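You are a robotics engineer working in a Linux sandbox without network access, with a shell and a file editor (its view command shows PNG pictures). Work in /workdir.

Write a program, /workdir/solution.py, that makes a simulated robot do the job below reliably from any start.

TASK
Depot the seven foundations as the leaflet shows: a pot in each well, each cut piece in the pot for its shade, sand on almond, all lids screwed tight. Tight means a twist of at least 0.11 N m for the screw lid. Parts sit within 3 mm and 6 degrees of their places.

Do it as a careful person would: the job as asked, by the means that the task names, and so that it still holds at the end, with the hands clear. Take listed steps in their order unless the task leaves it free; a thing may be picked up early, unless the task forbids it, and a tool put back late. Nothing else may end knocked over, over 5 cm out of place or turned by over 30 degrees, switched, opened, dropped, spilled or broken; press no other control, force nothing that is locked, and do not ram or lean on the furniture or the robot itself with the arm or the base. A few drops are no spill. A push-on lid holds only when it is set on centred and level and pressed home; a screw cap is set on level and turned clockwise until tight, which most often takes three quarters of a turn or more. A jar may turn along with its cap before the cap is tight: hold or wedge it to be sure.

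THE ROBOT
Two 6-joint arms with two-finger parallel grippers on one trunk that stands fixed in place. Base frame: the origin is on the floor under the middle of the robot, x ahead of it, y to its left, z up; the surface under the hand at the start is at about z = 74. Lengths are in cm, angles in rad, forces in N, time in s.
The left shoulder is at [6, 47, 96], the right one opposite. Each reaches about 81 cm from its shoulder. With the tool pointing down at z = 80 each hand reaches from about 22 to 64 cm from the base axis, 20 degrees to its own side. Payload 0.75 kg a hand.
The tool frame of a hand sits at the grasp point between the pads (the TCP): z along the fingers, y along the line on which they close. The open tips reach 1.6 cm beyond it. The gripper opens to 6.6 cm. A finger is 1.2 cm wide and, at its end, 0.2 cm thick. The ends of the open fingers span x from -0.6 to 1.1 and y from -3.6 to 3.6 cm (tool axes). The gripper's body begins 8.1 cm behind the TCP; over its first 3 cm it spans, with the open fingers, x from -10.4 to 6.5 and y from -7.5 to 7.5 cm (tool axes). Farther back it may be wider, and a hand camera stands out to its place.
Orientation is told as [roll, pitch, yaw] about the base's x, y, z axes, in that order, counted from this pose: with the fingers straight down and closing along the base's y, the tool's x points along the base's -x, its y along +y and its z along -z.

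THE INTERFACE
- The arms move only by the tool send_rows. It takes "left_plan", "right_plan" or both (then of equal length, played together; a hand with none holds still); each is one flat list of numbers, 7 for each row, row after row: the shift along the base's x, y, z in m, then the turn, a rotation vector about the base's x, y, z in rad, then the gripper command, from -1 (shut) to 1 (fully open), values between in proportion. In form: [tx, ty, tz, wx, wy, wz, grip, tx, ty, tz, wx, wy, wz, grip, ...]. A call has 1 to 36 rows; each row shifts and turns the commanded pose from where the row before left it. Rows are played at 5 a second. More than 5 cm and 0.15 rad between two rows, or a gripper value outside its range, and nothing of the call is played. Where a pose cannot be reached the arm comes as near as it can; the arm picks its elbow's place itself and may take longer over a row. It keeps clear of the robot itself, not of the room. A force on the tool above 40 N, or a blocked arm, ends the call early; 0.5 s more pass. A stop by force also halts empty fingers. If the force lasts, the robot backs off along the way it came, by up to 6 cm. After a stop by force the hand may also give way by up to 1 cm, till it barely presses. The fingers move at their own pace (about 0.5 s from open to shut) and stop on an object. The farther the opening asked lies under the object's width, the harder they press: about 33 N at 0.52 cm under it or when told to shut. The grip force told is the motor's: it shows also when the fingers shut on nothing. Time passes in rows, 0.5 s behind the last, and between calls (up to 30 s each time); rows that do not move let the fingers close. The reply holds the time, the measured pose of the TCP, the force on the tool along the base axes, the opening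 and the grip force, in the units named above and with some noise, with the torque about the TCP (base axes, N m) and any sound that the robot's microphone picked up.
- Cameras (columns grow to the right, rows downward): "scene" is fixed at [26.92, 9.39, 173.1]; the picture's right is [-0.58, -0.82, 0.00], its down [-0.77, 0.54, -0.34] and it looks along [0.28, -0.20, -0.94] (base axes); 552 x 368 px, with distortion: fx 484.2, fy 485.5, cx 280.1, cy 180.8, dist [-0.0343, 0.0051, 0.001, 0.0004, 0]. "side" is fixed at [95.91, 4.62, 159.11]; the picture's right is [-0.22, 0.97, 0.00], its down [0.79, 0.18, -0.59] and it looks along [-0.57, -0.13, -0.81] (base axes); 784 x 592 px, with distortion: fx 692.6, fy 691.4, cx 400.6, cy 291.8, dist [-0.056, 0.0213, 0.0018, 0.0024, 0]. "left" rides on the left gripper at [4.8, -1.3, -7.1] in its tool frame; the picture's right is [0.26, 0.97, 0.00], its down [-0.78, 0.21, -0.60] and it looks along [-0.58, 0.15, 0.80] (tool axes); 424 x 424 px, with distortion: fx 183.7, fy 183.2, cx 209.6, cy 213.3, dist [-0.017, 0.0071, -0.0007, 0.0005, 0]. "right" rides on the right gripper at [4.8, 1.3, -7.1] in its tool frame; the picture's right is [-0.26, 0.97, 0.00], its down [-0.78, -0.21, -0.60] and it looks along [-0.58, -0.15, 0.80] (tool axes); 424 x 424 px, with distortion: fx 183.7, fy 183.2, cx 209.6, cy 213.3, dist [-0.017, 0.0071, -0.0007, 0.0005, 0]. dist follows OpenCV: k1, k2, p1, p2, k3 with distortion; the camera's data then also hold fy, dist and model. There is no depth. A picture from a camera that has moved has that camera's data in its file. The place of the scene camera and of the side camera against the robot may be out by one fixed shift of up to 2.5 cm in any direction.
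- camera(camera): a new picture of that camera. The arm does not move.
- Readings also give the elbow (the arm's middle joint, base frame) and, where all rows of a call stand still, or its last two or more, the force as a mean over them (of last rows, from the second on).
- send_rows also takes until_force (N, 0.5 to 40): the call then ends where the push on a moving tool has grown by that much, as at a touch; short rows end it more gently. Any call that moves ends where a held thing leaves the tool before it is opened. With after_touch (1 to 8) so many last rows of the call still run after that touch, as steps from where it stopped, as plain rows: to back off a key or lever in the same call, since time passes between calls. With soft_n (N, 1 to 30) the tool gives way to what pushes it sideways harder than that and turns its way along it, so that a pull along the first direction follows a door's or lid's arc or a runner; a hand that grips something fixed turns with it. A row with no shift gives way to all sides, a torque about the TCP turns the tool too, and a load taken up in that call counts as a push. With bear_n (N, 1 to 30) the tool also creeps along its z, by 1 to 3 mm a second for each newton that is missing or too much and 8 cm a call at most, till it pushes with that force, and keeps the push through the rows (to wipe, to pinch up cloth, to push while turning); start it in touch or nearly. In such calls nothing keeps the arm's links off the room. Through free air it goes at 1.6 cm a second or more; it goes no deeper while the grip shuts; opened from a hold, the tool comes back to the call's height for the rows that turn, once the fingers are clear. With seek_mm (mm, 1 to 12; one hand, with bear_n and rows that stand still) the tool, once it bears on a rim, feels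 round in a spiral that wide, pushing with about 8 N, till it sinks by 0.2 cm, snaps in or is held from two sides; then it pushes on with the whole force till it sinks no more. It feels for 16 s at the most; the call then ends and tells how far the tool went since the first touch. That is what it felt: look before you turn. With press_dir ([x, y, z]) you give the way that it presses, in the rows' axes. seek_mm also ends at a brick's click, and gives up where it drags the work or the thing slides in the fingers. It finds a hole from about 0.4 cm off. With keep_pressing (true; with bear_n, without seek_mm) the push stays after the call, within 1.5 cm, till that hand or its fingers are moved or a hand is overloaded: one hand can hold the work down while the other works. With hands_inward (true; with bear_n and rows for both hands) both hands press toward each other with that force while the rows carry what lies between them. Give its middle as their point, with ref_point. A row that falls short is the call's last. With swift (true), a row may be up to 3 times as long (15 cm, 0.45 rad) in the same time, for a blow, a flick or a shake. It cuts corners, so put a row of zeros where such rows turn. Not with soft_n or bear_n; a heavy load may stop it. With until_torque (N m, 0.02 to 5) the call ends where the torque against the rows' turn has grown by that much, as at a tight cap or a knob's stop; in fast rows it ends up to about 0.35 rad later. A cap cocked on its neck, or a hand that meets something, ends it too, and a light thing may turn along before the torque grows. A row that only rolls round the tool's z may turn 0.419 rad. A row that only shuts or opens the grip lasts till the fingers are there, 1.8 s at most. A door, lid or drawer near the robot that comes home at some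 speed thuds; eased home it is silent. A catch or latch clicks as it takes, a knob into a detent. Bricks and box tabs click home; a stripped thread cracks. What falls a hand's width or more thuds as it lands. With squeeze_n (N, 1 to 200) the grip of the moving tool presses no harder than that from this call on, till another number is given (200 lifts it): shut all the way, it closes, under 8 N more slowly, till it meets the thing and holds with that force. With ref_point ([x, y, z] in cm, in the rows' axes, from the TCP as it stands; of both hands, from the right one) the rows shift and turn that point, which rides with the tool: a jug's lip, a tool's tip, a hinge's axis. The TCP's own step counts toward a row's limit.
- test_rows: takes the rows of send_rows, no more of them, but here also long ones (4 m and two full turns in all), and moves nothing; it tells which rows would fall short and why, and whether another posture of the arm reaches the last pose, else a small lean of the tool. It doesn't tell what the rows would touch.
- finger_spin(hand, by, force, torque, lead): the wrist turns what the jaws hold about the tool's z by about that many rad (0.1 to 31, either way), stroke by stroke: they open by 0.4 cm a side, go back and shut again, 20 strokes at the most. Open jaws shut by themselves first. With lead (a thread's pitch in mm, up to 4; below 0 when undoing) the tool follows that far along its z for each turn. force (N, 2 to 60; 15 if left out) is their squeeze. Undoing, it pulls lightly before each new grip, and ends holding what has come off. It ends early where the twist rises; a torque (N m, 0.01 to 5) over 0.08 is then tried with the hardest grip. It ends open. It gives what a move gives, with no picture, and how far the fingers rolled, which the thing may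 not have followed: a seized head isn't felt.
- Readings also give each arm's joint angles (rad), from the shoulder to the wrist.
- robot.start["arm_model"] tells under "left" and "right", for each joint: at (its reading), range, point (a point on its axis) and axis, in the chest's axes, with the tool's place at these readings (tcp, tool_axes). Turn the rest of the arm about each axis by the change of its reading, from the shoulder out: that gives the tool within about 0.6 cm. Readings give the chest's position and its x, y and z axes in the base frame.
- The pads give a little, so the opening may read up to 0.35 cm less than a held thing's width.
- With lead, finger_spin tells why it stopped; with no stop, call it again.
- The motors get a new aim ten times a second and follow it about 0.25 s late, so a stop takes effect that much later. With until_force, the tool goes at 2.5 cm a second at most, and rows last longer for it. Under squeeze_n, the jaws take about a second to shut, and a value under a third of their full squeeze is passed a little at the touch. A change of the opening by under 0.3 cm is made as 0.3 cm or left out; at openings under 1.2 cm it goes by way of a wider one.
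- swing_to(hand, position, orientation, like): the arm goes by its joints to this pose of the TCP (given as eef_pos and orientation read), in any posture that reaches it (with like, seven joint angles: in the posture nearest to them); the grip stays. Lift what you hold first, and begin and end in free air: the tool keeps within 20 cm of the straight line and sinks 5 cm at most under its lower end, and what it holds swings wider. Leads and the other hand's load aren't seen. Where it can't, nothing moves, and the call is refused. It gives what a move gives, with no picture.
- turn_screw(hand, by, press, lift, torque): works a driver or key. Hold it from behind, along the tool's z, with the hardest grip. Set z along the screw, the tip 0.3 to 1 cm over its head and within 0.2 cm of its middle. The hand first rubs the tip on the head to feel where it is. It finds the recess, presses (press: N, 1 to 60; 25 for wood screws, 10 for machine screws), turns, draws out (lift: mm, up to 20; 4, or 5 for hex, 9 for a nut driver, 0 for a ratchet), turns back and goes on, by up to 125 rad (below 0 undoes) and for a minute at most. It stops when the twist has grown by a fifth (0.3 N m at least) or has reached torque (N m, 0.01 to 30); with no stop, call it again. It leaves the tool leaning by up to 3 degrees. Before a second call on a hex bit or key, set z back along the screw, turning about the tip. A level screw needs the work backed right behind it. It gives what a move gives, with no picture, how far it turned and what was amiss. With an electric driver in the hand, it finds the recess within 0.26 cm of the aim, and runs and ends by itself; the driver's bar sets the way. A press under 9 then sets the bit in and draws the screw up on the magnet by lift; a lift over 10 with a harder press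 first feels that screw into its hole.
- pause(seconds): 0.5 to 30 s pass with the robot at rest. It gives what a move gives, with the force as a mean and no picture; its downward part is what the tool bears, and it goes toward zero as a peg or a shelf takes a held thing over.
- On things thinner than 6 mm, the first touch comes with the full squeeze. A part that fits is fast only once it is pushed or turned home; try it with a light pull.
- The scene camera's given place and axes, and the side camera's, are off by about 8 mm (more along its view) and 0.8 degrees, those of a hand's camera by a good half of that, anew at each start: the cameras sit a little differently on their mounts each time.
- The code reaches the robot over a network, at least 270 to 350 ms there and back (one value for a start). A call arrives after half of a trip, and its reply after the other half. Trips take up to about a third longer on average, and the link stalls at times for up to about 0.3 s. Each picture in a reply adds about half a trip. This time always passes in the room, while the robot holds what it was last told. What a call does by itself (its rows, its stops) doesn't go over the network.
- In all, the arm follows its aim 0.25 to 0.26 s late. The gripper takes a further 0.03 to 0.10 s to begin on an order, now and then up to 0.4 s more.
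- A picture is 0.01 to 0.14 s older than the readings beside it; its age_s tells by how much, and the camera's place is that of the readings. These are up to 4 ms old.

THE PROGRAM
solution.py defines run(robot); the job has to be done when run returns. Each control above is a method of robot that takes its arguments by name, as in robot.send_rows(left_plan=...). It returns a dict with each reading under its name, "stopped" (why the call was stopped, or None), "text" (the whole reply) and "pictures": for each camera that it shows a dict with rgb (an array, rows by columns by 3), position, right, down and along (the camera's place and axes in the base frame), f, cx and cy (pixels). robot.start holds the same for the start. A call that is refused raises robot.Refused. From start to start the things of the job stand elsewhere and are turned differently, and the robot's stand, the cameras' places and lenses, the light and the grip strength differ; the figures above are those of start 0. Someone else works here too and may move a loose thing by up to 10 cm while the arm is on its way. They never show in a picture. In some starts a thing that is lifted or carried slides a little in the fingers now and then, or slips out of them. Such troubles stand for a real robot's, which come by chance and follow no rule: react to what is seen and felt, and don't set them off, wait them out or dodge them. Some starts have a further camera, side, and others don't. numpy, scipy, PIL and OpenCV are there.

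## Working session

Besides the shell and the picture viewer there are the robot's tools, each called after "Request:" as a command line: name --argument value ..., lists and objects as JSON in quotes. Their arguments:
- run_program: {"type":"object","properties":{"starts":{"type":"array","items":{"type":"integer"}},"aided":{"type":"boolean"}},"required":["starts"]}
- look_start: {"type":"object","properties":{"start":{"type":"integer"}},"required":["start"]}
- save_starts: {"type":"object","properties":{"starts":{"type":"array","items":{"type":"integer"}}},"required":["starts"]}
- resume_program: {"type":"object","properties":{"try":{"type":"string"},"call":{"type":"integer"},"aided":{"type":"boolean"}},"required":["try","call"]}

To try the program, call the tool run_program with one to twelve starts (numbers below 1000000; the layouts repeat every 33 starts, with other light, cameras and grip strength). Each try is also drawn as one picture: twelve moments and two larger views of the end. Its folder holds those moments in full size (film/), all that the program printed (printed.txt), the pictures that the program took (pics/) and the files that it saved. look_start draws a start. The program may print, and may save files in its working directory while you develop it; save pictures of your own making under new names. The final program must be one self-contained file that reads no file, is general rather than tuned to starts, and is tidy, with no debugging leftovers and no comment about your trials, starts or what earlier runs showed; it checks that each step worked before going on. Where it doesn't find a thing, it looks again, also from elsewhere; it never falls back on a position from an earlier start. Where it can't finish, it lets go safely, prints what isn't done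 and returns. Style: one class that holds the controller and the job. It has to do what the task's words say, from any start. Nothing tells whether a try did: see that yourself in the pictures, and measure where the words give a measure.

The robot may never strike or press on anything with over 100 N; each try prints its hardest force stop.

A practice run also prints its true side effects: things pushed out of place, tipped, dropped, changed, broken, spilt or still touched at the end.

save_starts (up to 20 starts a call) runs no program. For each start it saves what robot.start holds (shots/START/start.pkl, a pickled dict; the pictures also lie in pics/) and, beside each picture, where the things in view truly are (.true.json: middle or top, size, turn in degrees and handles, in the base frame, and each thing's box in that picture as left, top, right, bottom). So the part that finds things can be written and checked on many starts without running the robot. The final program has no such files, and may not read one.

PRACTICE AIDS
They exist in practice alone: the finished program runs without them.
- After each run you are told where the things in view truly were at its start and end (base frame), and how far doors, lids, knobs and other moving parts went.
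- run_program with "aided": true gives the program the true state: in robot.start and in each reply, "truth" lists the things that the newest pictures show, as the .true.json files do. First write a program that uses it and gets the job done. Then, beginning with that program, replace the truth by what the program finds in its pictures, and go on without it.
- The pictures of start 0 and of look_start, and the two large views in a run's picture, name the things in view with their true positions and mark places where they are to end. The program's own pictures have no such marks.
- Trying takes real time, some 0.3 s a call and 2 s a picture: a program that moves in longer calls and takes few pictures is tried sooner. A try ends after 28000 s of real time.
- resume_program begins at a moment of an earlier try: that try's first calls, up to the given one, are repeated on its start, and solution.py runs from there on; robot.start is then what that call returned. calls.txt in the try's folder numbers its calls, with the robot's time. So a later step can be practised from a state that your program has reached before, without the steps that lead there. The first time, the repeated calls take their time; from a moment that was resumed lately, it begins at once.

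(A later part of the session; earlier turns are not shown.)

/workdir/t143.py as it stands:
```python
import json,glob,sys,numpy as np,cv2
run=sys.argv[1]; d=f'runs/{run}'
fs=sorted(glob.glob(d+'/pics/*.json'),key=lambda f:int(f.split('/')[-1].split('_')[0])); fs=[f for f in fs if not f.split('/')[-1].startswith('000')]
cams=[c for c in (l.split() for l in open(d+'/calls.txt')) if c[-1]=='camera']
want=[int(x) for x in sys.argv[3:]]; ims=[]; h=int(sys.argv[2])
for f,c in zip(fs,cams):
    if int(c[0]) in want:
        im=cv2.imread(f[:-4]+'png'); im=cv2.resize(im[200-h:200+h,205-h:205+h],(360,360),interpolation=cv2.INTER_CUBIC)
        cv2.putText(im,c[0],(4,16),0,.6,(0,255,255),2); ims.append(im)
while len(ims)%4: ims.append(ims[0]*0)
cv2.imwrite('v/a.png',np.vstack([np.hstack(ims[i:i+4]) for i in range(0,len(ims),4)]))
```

Request:
run_program --starts '[318,319,320,321,322,323,324,325,326,327,328,329]' --aided false

```text
start 318: the program ran to its end; ended at 2185 s after 1211 calls; force stops 0; side effects: none; picture: runs/052_start318/film.png
truly, at the start (base frame, cm): square pot middle [53.3, 8.8, 76.0], turned -116.0 degrees; square pot middle [53.2, 18.5, 75.2], turned -107.0 degrees; square pot middle [37.6, -14.2, 76.0], turned -123.0 degrees; square pot middle [64.3, 15.7, 75.2], turned 74.0 degrees; square pot middle [38.8, 16.5, 75.2], turned 75.0 degrees; square pot middle [38.8, 0.4, 76.0], turned 99.0 degrees; cut cocoa piece middle [57.6, -0.5, 81.6], turned -90.0 degrees; cut chestnut piece middle [57.6, -5.5, 81.5], turned -90.0 degrees; cut amber piece middle [57.6, -10.5, 81.5], turned -90.0 degrees; cut toffee piece middle [57.6, -15.5, 81.5], turned -90.0 degrees; cut honey piece middle [57.6, -20.5, 81.5], turned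 -90.0 degrees; cut almond piece middle [57.6, -25.5, 81.5], turned -90.0 degrees; cut sand piece middle [57.6, -30.5, 81.5], turned -90.0 degrees; screw lid middle [43.7, -50.2, 74.5], turned 135.0 degrees; screw lid middle [50.0, -39.8, 75.3], turned -90.0 degrees; screw lid middle [43.2, -39.8, 75.3], turned -90.0 degrees
truly, at the end (base frame, cm): square pot middle [48.0, -18.6, 76.4], turned 178.0 degrees; square pot middle [48.0, 0.3, 76.4], turned 178.0 degrees; square pot middle [48.0, -31.2, 76.4], turned 178.0 degrees; square pot middle [48.0, -12.3, 76.4], turned -2.0 degrees; square pot middle [48.0, -6.0, 76.4], turned -2.0 degrees; square pot middle [48.0, -24.9, 76.4], turned 89.0 degrees; cut cocoa piece middle [48.0, 0.3, 76.2], turned -103.0 degrees; cut chestnut piece middle [48.0, -6.0, 76.2], turned -92.0 degrees; cut amber piece middle [47.9, -12.3, 76.2], turned -62.0 degrees; cut toffee piece middle [48.0, -18.6, 76.2], turned -163.0 degrees; cut honey piece middle [48.0, -24.9, 76.2], turned 142.0 degrees; cut almond piece middle [48.0, -31.3, 76.2], turned 60.0 degrees; cut sand piece middle [47.9, -31.2, 77.1], turned 39.0 degrees; screw lid middle [48.0, -24.9, 77.5], turned 101.0 degrees; screw lid middle [48.0, -18.6, 77.5], turned 58.0 degrees; screw lid middle [48.0, -12.3, 77.5], turned 129.0 degrees
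All pieces are in their pots and all lids are tight.

start 319: the program ran to its end; ended at 2871 s after 1553 calls; force stops 0; side effects: none; picture: runs/052_start319/film.png
truly, at the start (base frame, cm): square pot middle [46.1, 20.5, 75.2], turned 5.0 degrees; square pot middle [60.3, 7.2, 76.0], turned 132.0 degrees; square pot middle [42.5, -4.3, 76.0], turned 90.0 degrees; square pot middle [67.1, 10.4, 75.7], turned -92.0 degrees; square pot middle [38.1, -19.0, 76.0], turned -21.0 degrees; square pot middle [35.8, 2.8, 75.6], turned -146.0 degrees; cut cocoa piece middle [62.6, -0.5, 81.6], turned -90.0 degrees; cut chestnut piece middle [62.6, -5.5, 81.5], turned -90.0 degrees; cut amber piece middle [62.6, -10.5, 81.5], turned -90.0 degrees; cut toffee piece middle [62.6, -15.5, 81.5], turned -90.0 degrees; cut honey piece middle [62.6, -20.5, 81.5], turned -90.0 degrees; cut almond piece middle [62.6, -25.5, 81.5], turned -90.0 degrees; cut sand piece middle [62.6, -30.5, 81.5], turned -90.0 degrees; screw lid middle [66.2, -47.5, 74.5], turned -124.0 degrees; screw lid middle [53.9, -38.4, 75.3], turned -179.0 degrees; screw lid middle [48.2, -39.8, 75.3], turned -90.0 degrees
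truly, at the end (base frame, cm): square pot middle [53.0, 0.3, 76.4], turned 90.0 degrees; square pot middle [53.0, -12.3, 76.4], turned 88.0 degrees; square pot middle [52.9, -24.9, 76.4], turned -2.0 degrees; square pot middle [53.0, -6.0, 76.4], turned 178.0 degrees; square pot middle [52.9, -31.2, 76.4], turned -92.0 degrees; square pot middle [53.0, -18.6, 76.4], turned 178.0 degrees; cut cocoa piece middle [53.0, 0.3, 76.2], turned -101.0 degrees; cut chestnut piece middle [52.9, -6.0, 76.2], turned -92.0 degrees; cut amber piece middle [53.0, -12.2, 76.2], turned -82.0 degrees; cut toffee piece middle [52.9, -18.6, 76.2], turned -62.0 degrees; cut honey piece middle [52.9, -24.8, 76.2], turned 162.0 degrees; cut almond piece middle [52.9, -31.2, 76.2], turned 28.0 degrees; cut sand piece middle [52.9, -31.2, 77.1], turned 4.0 degrees; screw lid middle [52.9, -24.9, 77.5], turned -155.0 degrees; screw lid middle [53.0, -12.3, 77.5], turned 110.0 degrees; screw lid middle [53.0, -18.6, 77.5], turned 118.0 degrees
All pieces are in their pots and all lids are tight.

start 320: the program ran to its end; ended at 2699 s after 1487 calls; force stops 0; side effects: none; picture: runs/052_start320/film.png
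truly, at the start (base frame, cm): square pot middle [58.6, 29.8, 75.2], turned -105.0 degrees; square pot middle [43.1, 31.4, 75.2], turned 23.0 degrees; square pot middle [33.3, -0.8, 76.0], turned -94.0 degrees; square pot middle [37.3, 9.9, 76.0], turned 12.0 degrees; square pot middle [51.7, 29.0, 75.2], turned 178.0 degrees; square pot middle [30.4, -8.6, 75.2], turned -55.0 degrees; cut cocoa piece middle [57.6, 9.5, 81.6], turned -90.0 degrees; cut chestnut piece middle [57.6, 4.5, 81.5], turned -90.0 degrees; cut amber piece middle [57.6, -0.5, 81.5], turned -90.0 degrees; cut toffee piece middle [57.6, -5.5, 81.5], turned -90.0 degrees; cut honey piece middle [57.6, -10.5, 81.5], turned -90.0 degrees; cut almond piece middle [57.6, -15.5, 81.5], turned -90.0 degrees; cut sand piece middle [57.6, -20.5, 81.5], turned -90.0 degrees; screw lid middle [59.9, -33.8, 75.1], turned 164.0 degrees; screw lid middle [50.0, -29.8, 75.3], turned -90.0 degrees; screw lid middle [43.2, -29.8, 75.3], turned -90.0 degrees
truly, at the end (base frame, cm): square pot middle [48.0, -2.4, 76.4], turned -92.0 degrees; square pot middle [48.0, 4.0, 76.4], turned -92.0 degrees; square pot middle [47.9, -15.0, 76.4], turned 179.0 degrees; square pot middle [47.9, -8.7, 76.4], turned -2.0 degrees; square pot middle [48.0, 10.2, 76.4], turned 179.0 degrees; square pot middle [47.9, -21.3, 76.4], turned -92.0 degrees; cut cocoa piece middle [48.2, 10.2, 76.2], turned -89.0 degrees; cut chestnut piece middle [47.9, 4.1, 76.2], turned -70.0 degrees; cut amber piece middle [48.0, -2.3, 76.2], turned -85.0 degrees; cut toffee piece middle [47.9, -8.6, 76.2], turned -62.0 degrees; cut honey piece middle [47.8, -15.0, 76.2], turned -111.0 degrees; cut almond piece middle [47.9, -21.3, 76.2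], turned 169.0 degrees; cut sand piece middle [47.9, -21.2, 77.1], turned 148.0 degrees; screw lid middle [47.9, -8.7, 77.5], turned -154.0 degrees; screw lid middle [48.0, -2.4, 77.5], turned -171.0 degrees; screw lid middle [48.0, 4.0, 77.5], turned 148.0 degrees
All pieces are in their pots and all lids are tight.

start 321: the program ran to its end; ended at 2749 s after 1594 calls; force stops 0; side effects: none; picture: runs/052_start321/film.png
truly, at the start (base frame, cm): square pot middle [33.4, 27.3, 75.2], turned -89.0 degrees; square pot middle [41.7, 27.6, 75.2], turned 86.0 degrees; square pot middle [37.3, -7.2, 76.0], turned -144.0 degrees; square pot middle [59.9, 16.2, 76.0], turned -46.0 degrees; square pot middle [30.7, -6.9, 75.6], turned 24.0 degrees; square pot middle [31.0, 18.4, 75.6], turned 144.0 degrees; cut cocoa piece middle [57.6, 9.5, 81.6], turned -90.0 degrees; cut chestnut piece middle [57.6, 4.5, 81.5], turned -90.0 degrees; cut amber piece middle [57.6, -0.5, 81.5], turned -90.0 degrees; cut toffee piece middle [57.6, -5.5, 81.5], turned -90.0 degrees; cut honey piece middle [57.6, -10.5, 81.5], turned -90.0 degrees; cut almond piece middle [57.6, -15.5, 81.5], turned -90.0 degrees; cut sand piece middle [57.6, -20.5, 81.5], turned -90.0 degrees; screw lid middle [47.0, -40.0, 74.5], turned 40.0 degrees; screw lid middle [50.0, -29.8, 75.3], turned -90.0 degrees; screw lid middle [43.2, -29.8, 75.3], turned -90.0 degrees
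truly, at the end (base frame, cm): square pot middle [48.0, 4.0, 76.4], turned 178.0 degrees; square pot middle [48.0, 10.3, 76.4], turned 88.0 degrees; square pot middle [47.9, -21.2, 76.4], turned 178.0 degrees; square pot middle [48.0, -8.6, 76.4], turned -92.0 degrees; square pot middle [48.0, -14.9, 76.4], turned -91.0 degrees; square pot middle [48.0, -2.3, 76.4], turned 178.0 degrees; cut cocoa piece middle [47.9, 10.3, 76.2], turned -66.0 degrees; cut chestnut piece middle [47.9, 4.1, 76.2], turned -133.0 degrees; cut amber piece middle [47.9, -2.2, 76.2], turned -83.0 degrees; cut toffee piece middle [48.0, -8.5, 76.2], turned -82.0 degrees; cut honey piece middle [48.0, -14.9, 76.2], turned -113.0 degrees; cut almond piece middle [47.9, -21.2, 76.2], turned 168.0 degrees; cut sand piece middle [47.5, -21.2, 77.1], turned 148.0 degrees; screw lid middle [48.0, -14.9, 77.5], turned -122.0 degrees; screw lid middle [48.0, -2.3, 77.5], turned 177.0 degrees; screw lid middle [48.0, -8.6, 77.5], turned 89.0 degrees
Not done - almond well: centring

start 322: the program ran to its end; ended at 2048 s after 1115 calls; force stops 0; side effects: none; picture: runs/052_start322/film.png
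truly, at the start (base frame, cm): square pot middle [62.7, 22.9, 75.2], turned -175.0 degrees; square pot middle [55.2, 25.0, 75.2], turned 109.0 degrees; square pot middle [36.6, 21.5, 75.2], turned -90.0 degrees; square pot middle [30.8, -4.7, 75.6], turned -66.0 degrees; square pot middle [41.7, 12.4, 76.0], turned 132.0 degrees; square pot middle [38.1, -3.5, 76.0], turned 133.0 degrees; cut cocoa piece middle [57.6, 4.5, 81.6], turned -90.0 degrees; cut chestnut piece middle [57.6, -0.5, 81.5], turned -90.0 degrees; cut amber piece middle [57.6, -5.5, 81.5], turned -90.0 degrees; cut toffee piece middle [57.6, -10.5, 81.5], turned -90.0 degrees; cut honey piece middle [57.6, -15.5, 81.5], turned -90.0 degrees; cut almond piece middle [57.6, -20.5, 81.5], turned -90.0 degrees; cut sand piece middle [57.6, -25.5, 81.5], turned -90.0 degrees; screw lid middle [33.8, -43.0, 74.5], turned 163.0 degrees; screw lid middle [50.0, -34.8, 75.3], turned -90.0 degrees; screw lid middle [43.2, -34.8, 75.3], turned -90.0 degrees
truly, at the end (base frame, cm): square pot middle [48.0, -1.0, 76.4], turned 88.0 degrees; square pot middle [48.0, 5.3, 76.4], turned 88.0 degrees; square pot middle [48.0, -7.3, 76.4], turned 178.0 degrees; square pot middle [47.9, -26.2, 76.4], turned 178.0 degrees; square pot middle [48.0, -13.6, 76.4], turned 89.0 degrees; square pot middle [47.9, -19.9, 76.4], turned 88.0 degrees; cut cocoa piece middle [47.9, 5.4, 76.2], turned -73.0 degrees; cut chestnut piece middle [48.0, -1.0, 76.2], turned -82.0 degrees; cut amber piece middle [48.0, -7.2, 76.2], turned -83.0 degrees; cut toffee piece middle [47.9, -13.6, 76.2], turned -112.0 degrees; cut honey piece middle [48.0, -19.9, 76.2], turned 178.0 degrees; cut almond piece middle [47.9, -26.2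, 76.2], turned 128.0 degrees; cut sand piece middle [47.9, -26.2, 77.1], turned 158.0 degrees; screw lid middle [47.9, -26.2, 77.5], turned -129.0 degrees; screw lid middle [48.0, -13.6, 77.5], turned 151.0 degrees; screw lid middle [48.0, -7.3, 77.5], turned 98.0 degrees
All pieces are in their pots and all lids are tight.

start 323: the program ran to its end; ended at 1923 s after 1092 calls; force stops 0; side effects: none; picture: runs/052_start323/film.png
truly, at the start (base frame, cm): square pot middle [46.4, 17.0, 76.0], turned -91.0 degrees; square pot middle [33.8, 30.8, 75.2], turned -74.0 degrees; square pot middle [33.7, 6.0, 76.0], turned 1.0 degrees; square pot middle [53.1, 27.4, 75.2], turned -120.0 degrees; square pot middle [46.2, 28.4, 75.2], turned -172.0 degrees; square pot middle [29.7, -29.9, 75.2], turned 88.0 degrees; cut cocoa piece middle [57.6, 9.5, 81.6], turned -90.0 degrees; cut chestnut piece middle [57.6, 4.5, 81.5], turned -90.0 degrees; cut amber piece middle [57.6, -0.5, 81.5], turned -90.0 degrees; cut toffee piece middle [57.6, -5.5, 81.5], turned -90.0 degrees; cut honey piece middle [57.6, -10.5, 81.5], turned -90.0 degrees; cut almond piece middle [57.6, -15.5, 81.5], turned -90.0 degrees; cut sand piece middle [57.6, -20.5, 81.5], turned -90.0 degrees; screw lid middle [49.0, -37.2, 74.5], turned -8.0 degrees; screw lid middle [50.0, -29.8, 75.3], turned -90.0 degrees; screw lid middle [43.2, -29.8, 75.3], turned -90.0 degrees
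truly, at the end (base frame, cm): square pot middle [47.9, -8.6, 76.4], turned 178.0 degrees; square pot middle [48.0, 10.3, 76.4], turned 179.0 degrees; square pot middle [47.9, -14.9, 76.4], turned -91.0 degrees; square pot middle [48.0, -2.3, 76.4], turned 178.0 degrees; square pot middle [48.0, 4.0, 76.4], turned 89.0 degrees; square pot middle [47.9, -21.2, 76.4], turned 88.0 degrees; cut cocoa piece middle [48.1, 10.2, 76.2], turned -70.0 degrees; cut chestnut piece middle [47.9, 3.9, 76.2], turned -133.0 degrees; cut amber piece middle [47.9, -2.3, 76.2], turned -117.0 degrees; cut toffee piece middle [47.9, -8.7, 76.2], turned -113.0 degrees; cut honey piece middle [47.7, -14.9, 76.2], turned 8.0 degrees; cut almond piece middle [47.9, -21.2, 76.2], turned 6.0 degrees; cut sand piece middle [47.8, -21.2, 77.1], turned 37.0 degrees; screw lid middle [47.9, -14.9, 77.5], turned -69.0 degrees; screw lid middle [48.0, 4.0, 77.5], turned 178.0 degrees; screw lid middle [48.0, -2.3, 77.5], turned 96.0 degrees
All pieces are in their pots and all lids are tight.

start 324: the program ran to its end; ended at 2411 s after 1348 calls; force stops 0; side effects: none; picture: runs/052_start324/film.png
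truly, at the start (base frame, cm): square pot middle [49.4, 17.0, 76.0], turned 105.0 degrees; square pot middle [43.2, 24.0, 75.6], turned 89.0 degrees; square pot middle [65.2, 25.9, 75.2], turned -124.0 degrees; square pot middle [49.1, 29.0, 75.2], turned -5.0 degrees; square pot middle [29.5, 15.6, 75.2], turned 67.0 degrees; square pot middle [33.4, -8.1, 76.0], turned -144.0 degrees; cut cocoa piece middle [57.6, 9.5, 81.6], turned -90.0 degrees; cut chestnut piece middle [57.6, 4.5, 81.5], turned -90.0 degrees; cut amber piece middle [57.6, -0.5, 81.5], turned -90.0 degrees; cut toffee piece middle [57.6, -5.5, 81.5], turned -90.0 degrees; cut honey piece middle [57.6, -10.5, 81.5], turned -90.0 degrees; cut almond piece middle [57.6, -15.5, 81.5], turned -90.0 degrees; cut sand piece middle [57.6, -20.5, 81.5], turned -90.0 degrees; screw lid middle [57.5, -32.8, 75.3], turned 96.0 degrees; screw lid middle [50.0, -29.8, 75.3], turned -90.0 degrees; screw lid middle [43.2, -29.8, 75.3], turned -90.0 degrees
truly, at the end (base frame, cm): square pot middle [47.9, -8.6, 76.4], turned -2.0 degrees; square pot middle [48.0, -2.3, 76.4], turned -92.0 degrees; square pot middle [48.0, 4.0, 76.4], turned 178.0 degrees; square pot middle [48.1, 10.3, 76.4], turned -2.0 degrees; square pot middle [47.9, -14.9, 76.4], turned -91.0 degrees; square pot middle [47.9, -21.2, 76.4], turned 178.0 degrees; cut cocoa piece middle [48.0, 10.4, 76.2], turned -70.0 degrees; cut chestnut piece middle [47.9, 4.1, 76.2], turned -102.0 degrees; cut amber piece middle [48.1, -2.4, 76.2], turned -65.0 degrees; cut toffee piece middle [47.9, -8.6, 76.2], turned -84.0 degrees; cut honey piece middle [47.9, -14.8, 76.2], turned -111.0 degrees; cut almond piece middle [47.8, -21.2, 76.2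], turned 29.0 degrees; cut sand piece middle [47.7, -21.3, 77.1], turned 8.0 degrees; screw lid middle [47.9, -14.9, 77.5], turned 26.0 degrees; screw lid middle [47.9, -8.6, 77.5], turned 157.0 degrees; screw lid middle [48.0, -2.3, 77.5], turned 127.0 degrees
All pieces are in their pots and all lids are tight.

start 325: the program ran to its end; ended at 2275 s after 1255 calls; force stops 0; side effects: none; picture: runs/052_start325/film.png
truly, at the start (base frame, cm): square pot middle [37.5, -9.8, 76.0], turned 158.0 degrees; square pot middle [41.6, 23.4, 75.2], turned -1.0 degrees; square pot middle [61.6, 18.0, 75.7], turned 30.0 degrees; square pot middle [32.1, 18.6, 75.7], turned -80.0 degrees; square pot middle [30.1, 11.9, 75.2], turned -80.0 degrees; square pot middle [30.6, -6.2, 75.6], turned -48.0 degrees; cut cocoa piece middle [57.6, 4.5, 81.6], turned -90.0 degrees; cut chestnut piece middle [57.6, -0.5, 81.5], turned -90.0 degrees; cut amber piece middle [57.6, -5.5, 81.5], turned -90.0 degrees; cut toffee piece middle [57.6, -10.5, 81.5], turned -90.0 degrees; cut honey piece middle [57.6, -15.5, 81.5], turned -90.0 degrees; cut almond piece middle [57.6, -20.5, 81.5], turned -90.0 degrees; cut sand piece middle [57.6, -25.5, 81.5], turned -90.0 degrees; screw lid middle [38.8, -43.7, 74.5], turned 14.0 degrees; screw lid middle [50.0, -33.6, 75.3], turned 0.0 degrees; screw lid middle [43.2, -34.8, 75.3], turned -90.0 degrees
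truly, at the end (base frame, cm): square pot middle [47.9, -26.2, 76.4], turned 88.0 degrees; square pot middle [48.1, 5.3, 76.4], turned -91.0 degrees; square pot middle [48.0, -7.3, 76.4], turned -92.0 degrees; square pot middle [48.0, -1.0, 76.4], turned 88.0 degrees; square pot middle [48.0, -13.6, 76.4], turned -92.0 degrees; square pot middle [48.0, -19.9, 76.4], turned -92.0 degrees; cut cocoa piece middle [48.0, 5.4, 76.2], turned -71.0 degrees; cut chestnut piece middle [48.0, -1.0, 76.2], turned -103.0 degrees; cut amber piece middle [48.1, -7.4, 76.2], turned -82.0 degrees; cut toffee piece middle [47.9, -13.6, 76.2], turned -111.0 degrees; cut honey piece middle [47.8, -20.0, 76.2], turned 176.0 degrees; cut almond piece middle [48.1, -26.2, 76.2], turned 137.0 degrees; cut sand piece middle [48.1, -26.2, 77.1], turned 166.0 degrees; screw lid middle [47.9, -26.2, 77.5], turned 92.0 degrees; screw lid middle [48.0, -1.0, 77.5], turned -82.0 degrees; screw lid middle [48.0, -7.3, 77.5], turned 98.0 degrees
All pieces are in their pots and all lids are tight.

start 326: the program ran to its end; ended at 2613 s after 1460 calls; force stops 0; side effects: none; picture: runs/052_start326/film.png
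truly, at the start (base frame, cm): square pot middle [59.8, 30.2, 75.2], turned -179.0 degrees; square pot middle [29.6, 6.9, 76.0], turned 152.0 degrees; square pot middle [32.6, 16.5, 76.0], turned 5.0 degrees; square pot middle [30.4, 29.8, 75.2], turned 115.0 degrees; square pot middle [27.4, -5.5, 75.9], turned 153.0 degrees; square pot middle [43.3, 31.5, 75.2], turned -48.0 degrees; cut cocoa piece middle [52.6, 9.5, 81.6], turned -90.0 degrees; cut chestnut piece middle [52.6, 4.5, 81.5], turned -90.0 degrees; cut amber piece middle [52.6, -0.5, 81.5], turned -90.0 degrees; cut toffee piece middle [52.6, -5.5, 81.5], turned -90.0 degrees; cut honey piece middle [52.6, -10.5, 81.5], turned -90.0 degrees; cut almond piece middle [52.6, -15.5, 81.5], turned -90.0 degrees; cut sand piece middle [52.6, -20.5, 81.5], turned -90.0 degrees; screw lid middle [33.8, -40.8, 74.5], turned 3.0 degrees; screw lid middle [43.8, -32.1, 75.3], turned 90.0 degrees; screw lid middle [38.2, -29.8, 75.3], turned -90.0 degrees
truly, at the end (base frame, cm): square pot middle [43.0, 4.0, 76.4], turned 88.0 degrees; square pot middle [42.9, -14.9, 76.4], turned 88.0 degrees; square pot middle [43.0, -8.6, 76.4], turned 88.0 degrees; square pot middle [43.0, -2.3, 76.4], turned -92.0 degrees; square pot middle [42.9, -21.2, 76.4], turned -2.0 degrees; square pot middle [43.1, 10.3, 76.4], turned -1.0 degrees; cut cocoa piece middle [43.1, 10.2, 76.2], turned 179.0 degrees; cut chestnut piece middle [42.9, 4.0, 76.2], turned -104.0 degrees; cut amber piece middle [42.9, -2.3, 76.2], turned -92.0 degrees; cut toffee piece middle [42.9, -8.7, 76.2], turned -164.0 degrees; cut honey piece middle [42.9, -15.0, 76.2], turned 149.0 degrees; cut almond piece middle [42.9, -21.3, 76.2], turned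 69.0 degrees; cut sand piece middle [42.7, -21.4, 77.1], turned 48.0 degrees; screw lid middle [42.9, -14.9, 77.5], turned 92.0 degrees; screw lid middle [43.0, -2.3, 77.5], turned -52.0 degrees; screw lid middle [43.0, 4.0, 77.5], turned -83.0 degrees
All pieces are in their pots and all lids are tight.

start 327: the program ran to its end; ended at 1960 s after 1113 calls; force stops 0; side effects: none; picture: runs/052_start327/film.png
truly, at the start (base frame, cm): square pot middle [66.1, 26.9, 75.2], turned -103.0 degrees; square pot middle [49.4, 23.6, 75.7], turned -129.0 degrees; square pot middle [36.7, -8.4, 76.0], turned -155.0 degrees; square pot middle [30.1, 7.5, 75.2], turned -69.0 degrees; square pot middle [31.2, 1.3, 75.6], turned 108.0 degrees; square pot middle [35.2, 18.8, 76.0], turned -153.0 degrees; cut cocoa piece middle [57.6, 9.5, 81.6], turned -90.0 degrees; cut chestnut piece middle [57.6, 4.5, 81.5], turned -90.0 degrees; cut amber piece middle [57.6, -0.5, 81.5], turned -90.0 degrees; cut toffee piece middle [57.6, -5.5, 81.5], turned -90.0 degrees; cut honey piece middle [57.6, -10.5, 81.5], turned -90.0 degrees; cut almond piece middle [57.6, -15.5, 81.5], turned -90.0 degrees; cut sand piece middle [57.6, -20.5, 81.5], turned -90.0 degrees; screw lid middle [43.1, -41.5, 74.5], turned 133.0 degrees; screw lid middle [50.0, -29.8, 75.3], turned -90.0 degrees; screw lid middle [43.2, -29.8, 75.3], turned -90.0 degrees
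truly, at the end (base frame, cm): square pot middle [48.1, 10.3, 76.4], turned -92.0 degrees; square pot middle [48.0, 4.0, 76.4], turned 178.0 degrees; square pot middle [47.9, -21.2, 76.4], turned 178.0 degrees; square pot middle [48.0, -8.6, 76.4], turned -91.0 degrees; square pot middle [48.0, -14.9, 76.4], turned -2.0 degrees; square pot middle [48.0, -2.3, 76.4], turned -92.0 degrees; cut cocoa piece middle [48.1, 10.4, 76.2], turned -90.0 degrees; cut chestnut piece middle [48.0, 4.1, 76.2], turned -102.0 degrees; cut amber piece middle [48.0, -2.4, 76.2], turned -83.0 degrees; cut toffee piece middle [48.0, -8.5, 76.2], turned -92.0 degrees; cut honey piece middle [47.9, -14.9, 76.2], turned -161.0 degrees; cut almond piece middle [47.9, -21.2, 76.2], turned -2.0 degrees; cut sand piece middle [47.9, -21.1, 77.1], turned 8.0 degrees; screw lid middle [47.9, -21.2, 77.5], turned 81.0 degrees; screw lid middle [48.0, -2.3, 77.5], turned -172.0 degrees; screw lid middle [48.0, 4.0, 77.5], turned 128.0 degrees
All pieces are in their pots and all lids are tight.

start 328: the program ran to its end; ended at 2326 s after 1405 calls; force stops 0; side effects: none; picture: runs/052_start328/film.png
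truly, at the start (base frame, cm): square pot middle [28.9, 9.3, 75.2], turned -97.0 degrees; square pot middle [35.3, -7.0, 76.0], turned -29.0 degrees; square pot middle [54.9, 27.2, 75.2], turned -87.0 degrees; square pot middle [47.6, 20.7, 76.0], turned -131.0 degrees; square pot middle [33.9, 28.4, 75.2], turned -154.0 degrees; square pot middle [29.4, -18.9, 75.2], turned -158.0 degrees; cut cocoa piece middle [57.6, 9.5, 81.6], turned -90.0 degrees; cut chestnut piece middle [57.6, 4.5, 81.5], turned -90.0 degrees; cut amber piece middle [57.6, -0.5, 81.5], turned -90.0 degrees; cut toffee piece middle [57.6, -5.5, 81.5], turned -90.0 degrees; cut honey piece middle [57.6, -10.5, 81.5], turned -90.0 degrees; cut almond piece middle [57.6, -15.5, 81.5], turned -90.0 degrees; cut sand piece middle [57.6, -20.5, 81.5], turned -90.0 degrees; screw lid middle [37.7, -22.9, 75.3], turned -177.0 degrees; screw lid middle [50.0, -29.8, 75.3], turned -90.0 degrees; screw lid middle [43.2, -29.8, 75.3], turned -90.0 degrees
truly, at the end (base frame, cm): square pot middle [48.0, -8.7, 76.4], turned 179.0 degrees; square pot middle [47.9, -15.0, 76.4], turned -92.0 degrees; square pot middle [48.0, 3.9, 76.4], turned 179.0 degrees; square pot middle [48.0, -2.4, 76.4], turned 179.0 degrees; square pot middle [48.0, 10.2, 76.4], turned 179.0 degrees; square pot middle [47.9, -21.3, 76.4], turned 178.0 degrees; cut cocoa piece middle [48.0, 10.2, 76.2], turned -71.0 degrees; cut chestnut piece middle [47.9, 4.0, 76.2], turned -113.0 degrees; cut amber piece middle [47.9, -2.3, 76.2], turned -79.0 degrees; cut toffee piece middle [48.1, -8.7, 76.2], turned -94.0 degrees; cut honey piece middle [47.9, -15.0, 76.2], turned -163.0 degrees; cut sand piece middle [47.9, -21.3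, 77.1], turned 8.0 degrees; screw lid middle [48.0, 3.9, 77.5], turned 98.0 degrees; screw lid middle [48.0, -2.4, 77.5], turned -171.0 degrees; screw lid middle [48.0, -8.7, 77.5], turned 77.0 degrees; screw lid middle [47.9, -15.0, 77.5], turned -137.0 degrees
All pieces are in their pots and all lids are tight.

start 329: the program ran to its end; ended at 2516 s after 1404 calls; force stops 0; side effects: none; picture: runs/052_start329/film.png
truly, at the start (base frame, cm): square pot middle [38.1, 22.1, 75.2], turned -35.0 degrees; square pot middle [56.4, 18.6, 75.2], turned 65.0 degrees; square pot middle [38.2, -24.3, 76.0], turned -3.0 degrees; square pot middle [49.5, 19.0, 75.2], turned 139.0 degrees; square pot middle [30.9, -30.9, 75.2], turned 86.0 degrees; square pot middle [29.9, -14.4, 75.2], turned 157.0 degrees; cut cocoa piece middle [57.6, -0.5, 81.6], turned -90.0 degrees; cut chestnut piece middle [57.6, -5.5, 81.5], turned -90.0 degrees; cut amber piece middle [57.6, -10.5, 81.5], turned -90.0 degrees; cut toffee piece middle [57.6, -15.5, 81.5], turned -90.0 degrees; cut honey piece middle [57.6, -20.5, 81.5], turned -90.0 degrees; cut almond piece middle [57.6, -25.5, 81.5], turned -90.0 degrees; cut sand piece middle [57.6, -30.5, 81.5], turned -90.0 degrees; screw lid middle [66.0, -40.4, 74.5], turned -148.0 degrees; screw lid middle [49.9, -43.2, 75.3], turned -152.0 degrees; screw lid middle [43.2, -39.8, 75.3], turned -90.0 degrees
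truly, at the end (base frame, cm): square pot middle [48.0, 0.3, 76.4], turned 180.0 degrees; square pot middle [48.0, -12.3, 76.4], turned -2.0 degrees; square pot middle [48.0, -24.9, 76.4], turned -2.0 degrees; square pot middle [48.1, -6.0, 76.4], turned -92.0 degrees; square pot middle [47.9, -31.2, 76.4], turned 88.0 degrees; square pot middle [48.0, -18.6, 76.4], turned 88.0 degrees; cut cocoa piece middle [48.0, 0.3, 76.2], turned -83.0 degrees; cut chestnut piece middle [48.0, -5.9, 76.2], turned -107.0 degrees; cut amber piece middle [48.0, -12.2, 76.2], turned -63.0 degrees; cut toffee piece middle [47.9, -18.5, 76.2], turned 159.0 degrees; cut honey piece middle [47.9, -24.9, 76.2], turned 157.0 degrees; cut almond piece middle [47.9, -31.3, 76.2], turned 48.0 degrees; cut sand piece middle [47.8, -31.3, 77.1], turned 46.0 degrees; screw lid middle [48.0, -18.6, 77.5], turned -151.0 degrees; screw lid middle [48.0, -24.9, 77.5], turned 166.0 degrees; screw lid middle [48.0, -12.3, 77.5], turned 130.0 degrees
All pieces are in their pots and all lids are tight.
```

```bash
cd /workdir; md5sum solution.py final.py; for s in 321 326; do echo == $s; python t142.py 052_start$s list 0 2000 | awk '{gsub(/\[|\]/," "); print}' | awk '($5>-24.5 && $5<-18 && $1>300 && $4>38 && $4<52)' | awk '{printf "%s:%s(%s,%s,%s|%s) ", $1,substr($3,length($3)-3),$4,$5,$6,$7}'; echo; done
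```

```text
5bd8f223d2c62345b0b7c3a4386e3e76  solution.py
5bd8f223d2c62345b0b7c3a4386e3e76  final.py
== 321
360:ight(43.4,-19.,81.7|9) 368:ight(48.4,-19.7,80.|12) 370:ight(48.4,-19.7,79.2|13) 380:ight(48.4,-19.9,81.6|13) 393:ight(48.2,-19.6,79.9|12) 395:ight(48.4,-19.7,79.|12) 402:ight(48.4,-19.6,81.7|13) 1108:ight(48.7,-22.4,79.5|15) 1113:ight(49.,-21.8,78.3|15) 1115:ight(48.6,-22.3,78.3|15) 1122:ight(48.6,-22.3,77.8|15) 1129:ight(48.5,-22.3,77.8|15) 1136:ight(48.5,-22.3,77.7|15) 1143:ight(48.5,-22.3,77.7|15) 1150:ight(48.6,-22.3,77.6|15) 1155:ight(48.8,-22.3,79.7|15) 1157:ight(49.3,-21.,79.8|39) 1168:ight(40.3,-19.6,77.4|38) 1173:ight(48.4,-19.7,81.7|12) 1179:ight(40.8,-20.4,77.4|15) 1184:ight(48.7,-22.3,79.4|15) 1188:ight(49.2,-21.9,78.4|15) 1190:ight(48.7,-22.2,78.4|15) 1197:ight(48.8,-22.3,77.8|14) 1204:ight(48.7,-22.4,77.6|14) 1207:ight(48.7,-22.4,79.5|14) 1209:ight(49.5,-21.,80.|38) 1222:ight(40.6,-21.3,77.2|37) 1227:ight(48.3,-19.5,81.7|13) 1233:ight(40.8,-21.8,77.4|14) 1241:ight(48.5,-22.4,79.2|15) 1245:ight(49.2,-21.8,78.3|14) 1247:ight(48.6,-22.1,78.2|15) 1254:ight(48.5,-22.3,77.6|14) 1261:ight(48.6,-22.2,77.6|14) 1267:ight(48.5,-22.3,79.5|15) 1269:ight(49.5,-20.9,79.9|38) 1279:ight(40.6,-19.9,77.1|38) 1284:ight(48.4,-19.7,81.7|13) 1290:ight(40.7,-20.1,77.4|14) 1296:ight(48.7,-22.4,79.1|15) 1300:ight(49.1,-22.1,78.|15) 1302:ight(48.8,-22.2,78.2|15) 1309:ight(48.8,-22.6,77.7|15) 1316:ight(48.8,-22.4,77.7|15) 1323:ight(48.8,-22.4,77.6|15) 1330:ight(48.8,-22.5,77.5|15) 1337:ight(48.8,-22.5,77.5|15) 1341:ight(48.8,-22.5,79.4|15) 1344:ight(47.5,-20.1,79.8|34) 1360:ight(47.5,-20.,78.3|34) 1387:ight(49.3,-20.6,80.2|38) 1389:ight(48.4,-19.5,81.7|12) 1392:ight(48.1,-22.3,79.6|39) 1417:ight(48.2,-22.6,79.5|39) 1469:ight(49.4,-21.,79.8|39) 1477:ight(40.6,-19.8,77.3|38)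 1482:ight(48.4,-19.6,81.8|13) 1488:ight(40.8,-20.3,77.4|14) 1493:ight(48.8,-22.3,79.4|14) 1497:ight(48.9,-21.8,78.1|15) 1499:ight(48.7,-22.2,78.3|15) 1506:ight(48.8,-22.3,77.9|15) 1513:ight(48.8,-22.3,77.8|15) 1520:ight(48.8,-22.3,77.8|15) 1527:ight(48.8,-22.3,77.7|15) 1534:ight(48.8,-22.3,77.6|15) 1537:ight(48.8,-22.4,79.8|15) 1540:ight(47.5,-19.9,79.9|34) 1562:ight(47.3,-19.8,78.3|34) 1591:ight(49.3,-20.6,80.1|38) 1593:ight(48.4,-19.5,81.6|13) 
== 326
369:ight(43.9,-19.3,81.2|12) 379:ight(44.1,-21.7,79.8|11) 381:ight(44.2,-21.5,79.|11) 397:ight(44.2,-21.6,81.4|11) 399:ight(38.8,-20.6,81.3|11) 404:ight(51.5,-20.9,83.7|13) 410:ight(44.1,-21.7,79.7|12) 412:ight(44.2,-21.6,79.|12) 419:ight(44.3,-21.4,81.5|12) 421:ight(39.1,-20.4,81.3|12) 1345:ight(43.5,-20.3,79.8|11) 1350:ight(43.,-20.,78.7|12) 1352:ight(43.5,-20.2,78.6|12) 1359:ight(43.5,-20.2,78.1|11) 1366:ight(43.4,-20.2,78.|11) 1373:ight(43.4,-20.2,77.9|11) 1377:ight(43.5,-20.2,79.7|12) 1379:ight(42.4,-20.2,79.8|37) 1390:ight(42.1,-20.2,78.5|37) 1457:ight(44.2,-20.7,80.4|36) 1459:ight(44.1,-21.6,80.7|12) 
```

View /workdir/runs/052_start328/film.png

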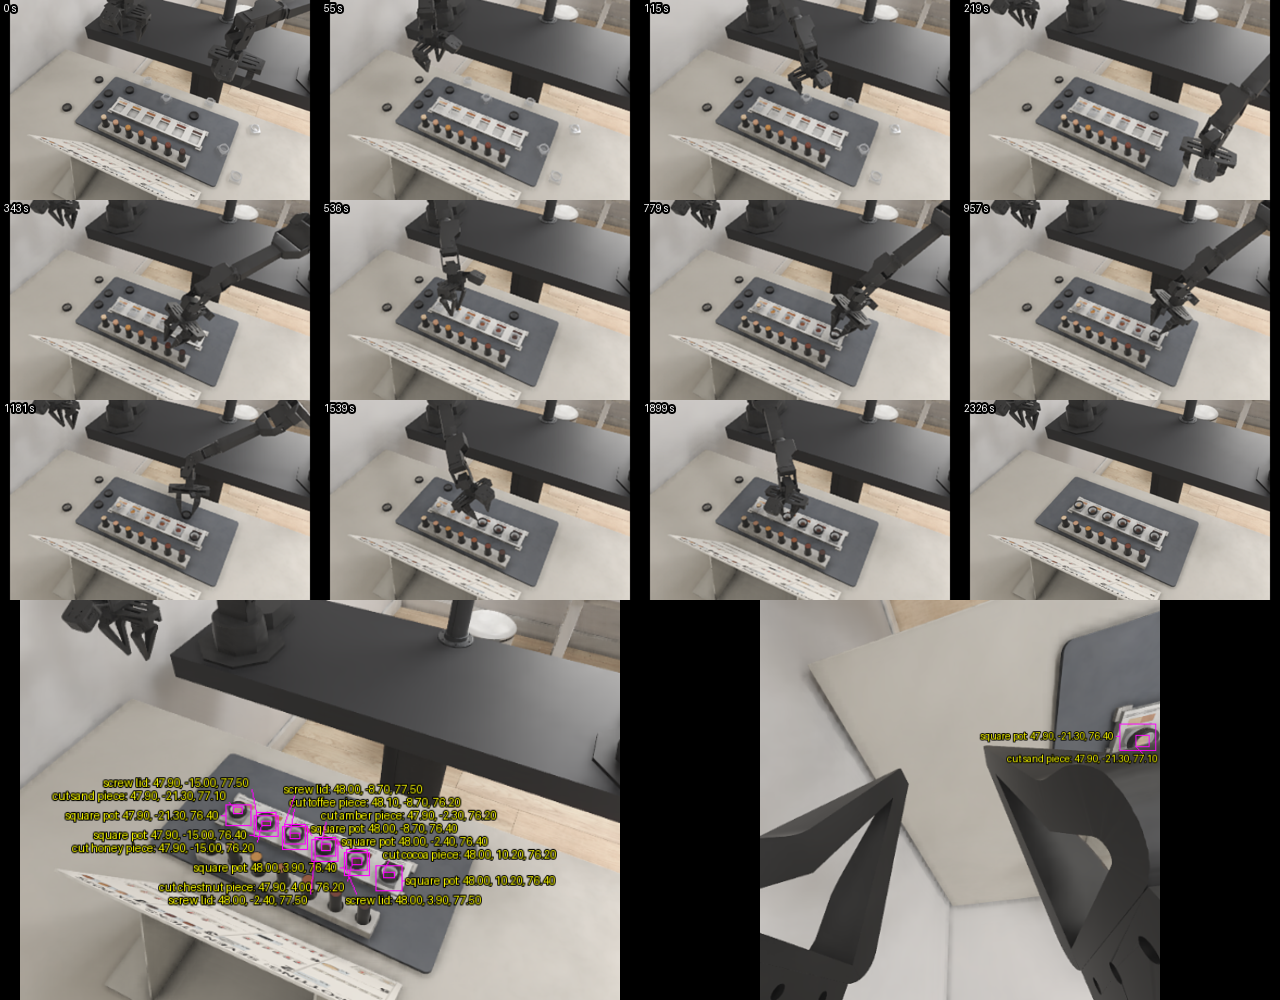

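```bash
cd /workdir; ls -l --time-style=full-iso runs/052_start32[1-3]/film.png | cut -c30-; python t143.py 052_start321 55 402 1150 1155 1173 1204 1207 1227 1261 1267 1284 1337 1341 1389 1482 1534 1537; cp v/a.png v/b.png; python t143.py 052_start326 55 419 1373 1377 1459; python - <<'E'
import cv2,numpy as np
b=cv2.imread('/workdir/v/b.png');a=cv2.imread('/workdir/v/a.png')
cv2.imwrite('/workdir/v/a.png',cv2.resize(np.vstack([b,a]),None,fx=.8,fy=.8,interpolation=cv2.INTER_AREA))
E
awk '$1>=1143 && $1<=1157 || $1>=1197 && $1<=1208 || $1>=1255 && $1<=1268 || $1>=1331 && $1<=1342 || $1>=1527 && $1<=1538' runs/052_start321/calls.txt | awk '{printf "%s:%s%s ", $1,$2,($4=="camera"?"C":"")}'
```

```text
308 1970-01-01 00:00:00.000000000 +0000 runs/052_start321/film.png
730 1970-01-01 00:00:00.000000000 +0000 runs/052_start322/film.png
906 1970-01-01 00:00:00.000000000 +0000 runs/052_start323/film.png
1143:2034.0C 1144:2035.4 1145:2036.6 1146:2037.8 1147:2039.1 1148:2040.3 1149:2041.5 1150:2041.8C 1151:2043.1 1152:2044.4 1153:2045.9 1154:2047.5 1155:2047.8C 1156:2053.3 1157:2053.6C 1197:2118.0C 1198:2119.4 1199:2120.7 1200:2121.9 1201:2123.1 1202:2124.1 1203:2125.3 1204:2125.6C 1205:2127.3 1206:2128.9 1207:2129.2C 1208:2134.7 1255:2207.8 1256:2208.8 1257:2209.8 1258:2211.0 1259:2212.2 1260:2213.4 1261:2213.7C 1262:2215.1 1263:2216.4 1264:2217.8 1265:2219.3 1266:2220.9 1267:2221.2C 1268:2226.7 1331:2318.6 1332:2319.8 1333:2321.0 1334:2322.2 1335:2323.4 1336:2324.6 1337:2324.9C 1338:2326.3 1339:2327.8 1340:2329.4 1341:2329.7C 1342:2338.8 1527:2634.4C 1528:2635.8 1529:2637.0 1530:2638.2 1531:2639.4 1532:2640.6 1533:2641.8 1534:2642.1C 1535:2643.8 1536:2645.4 1537:2645.7C 1538:2654.7 
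```

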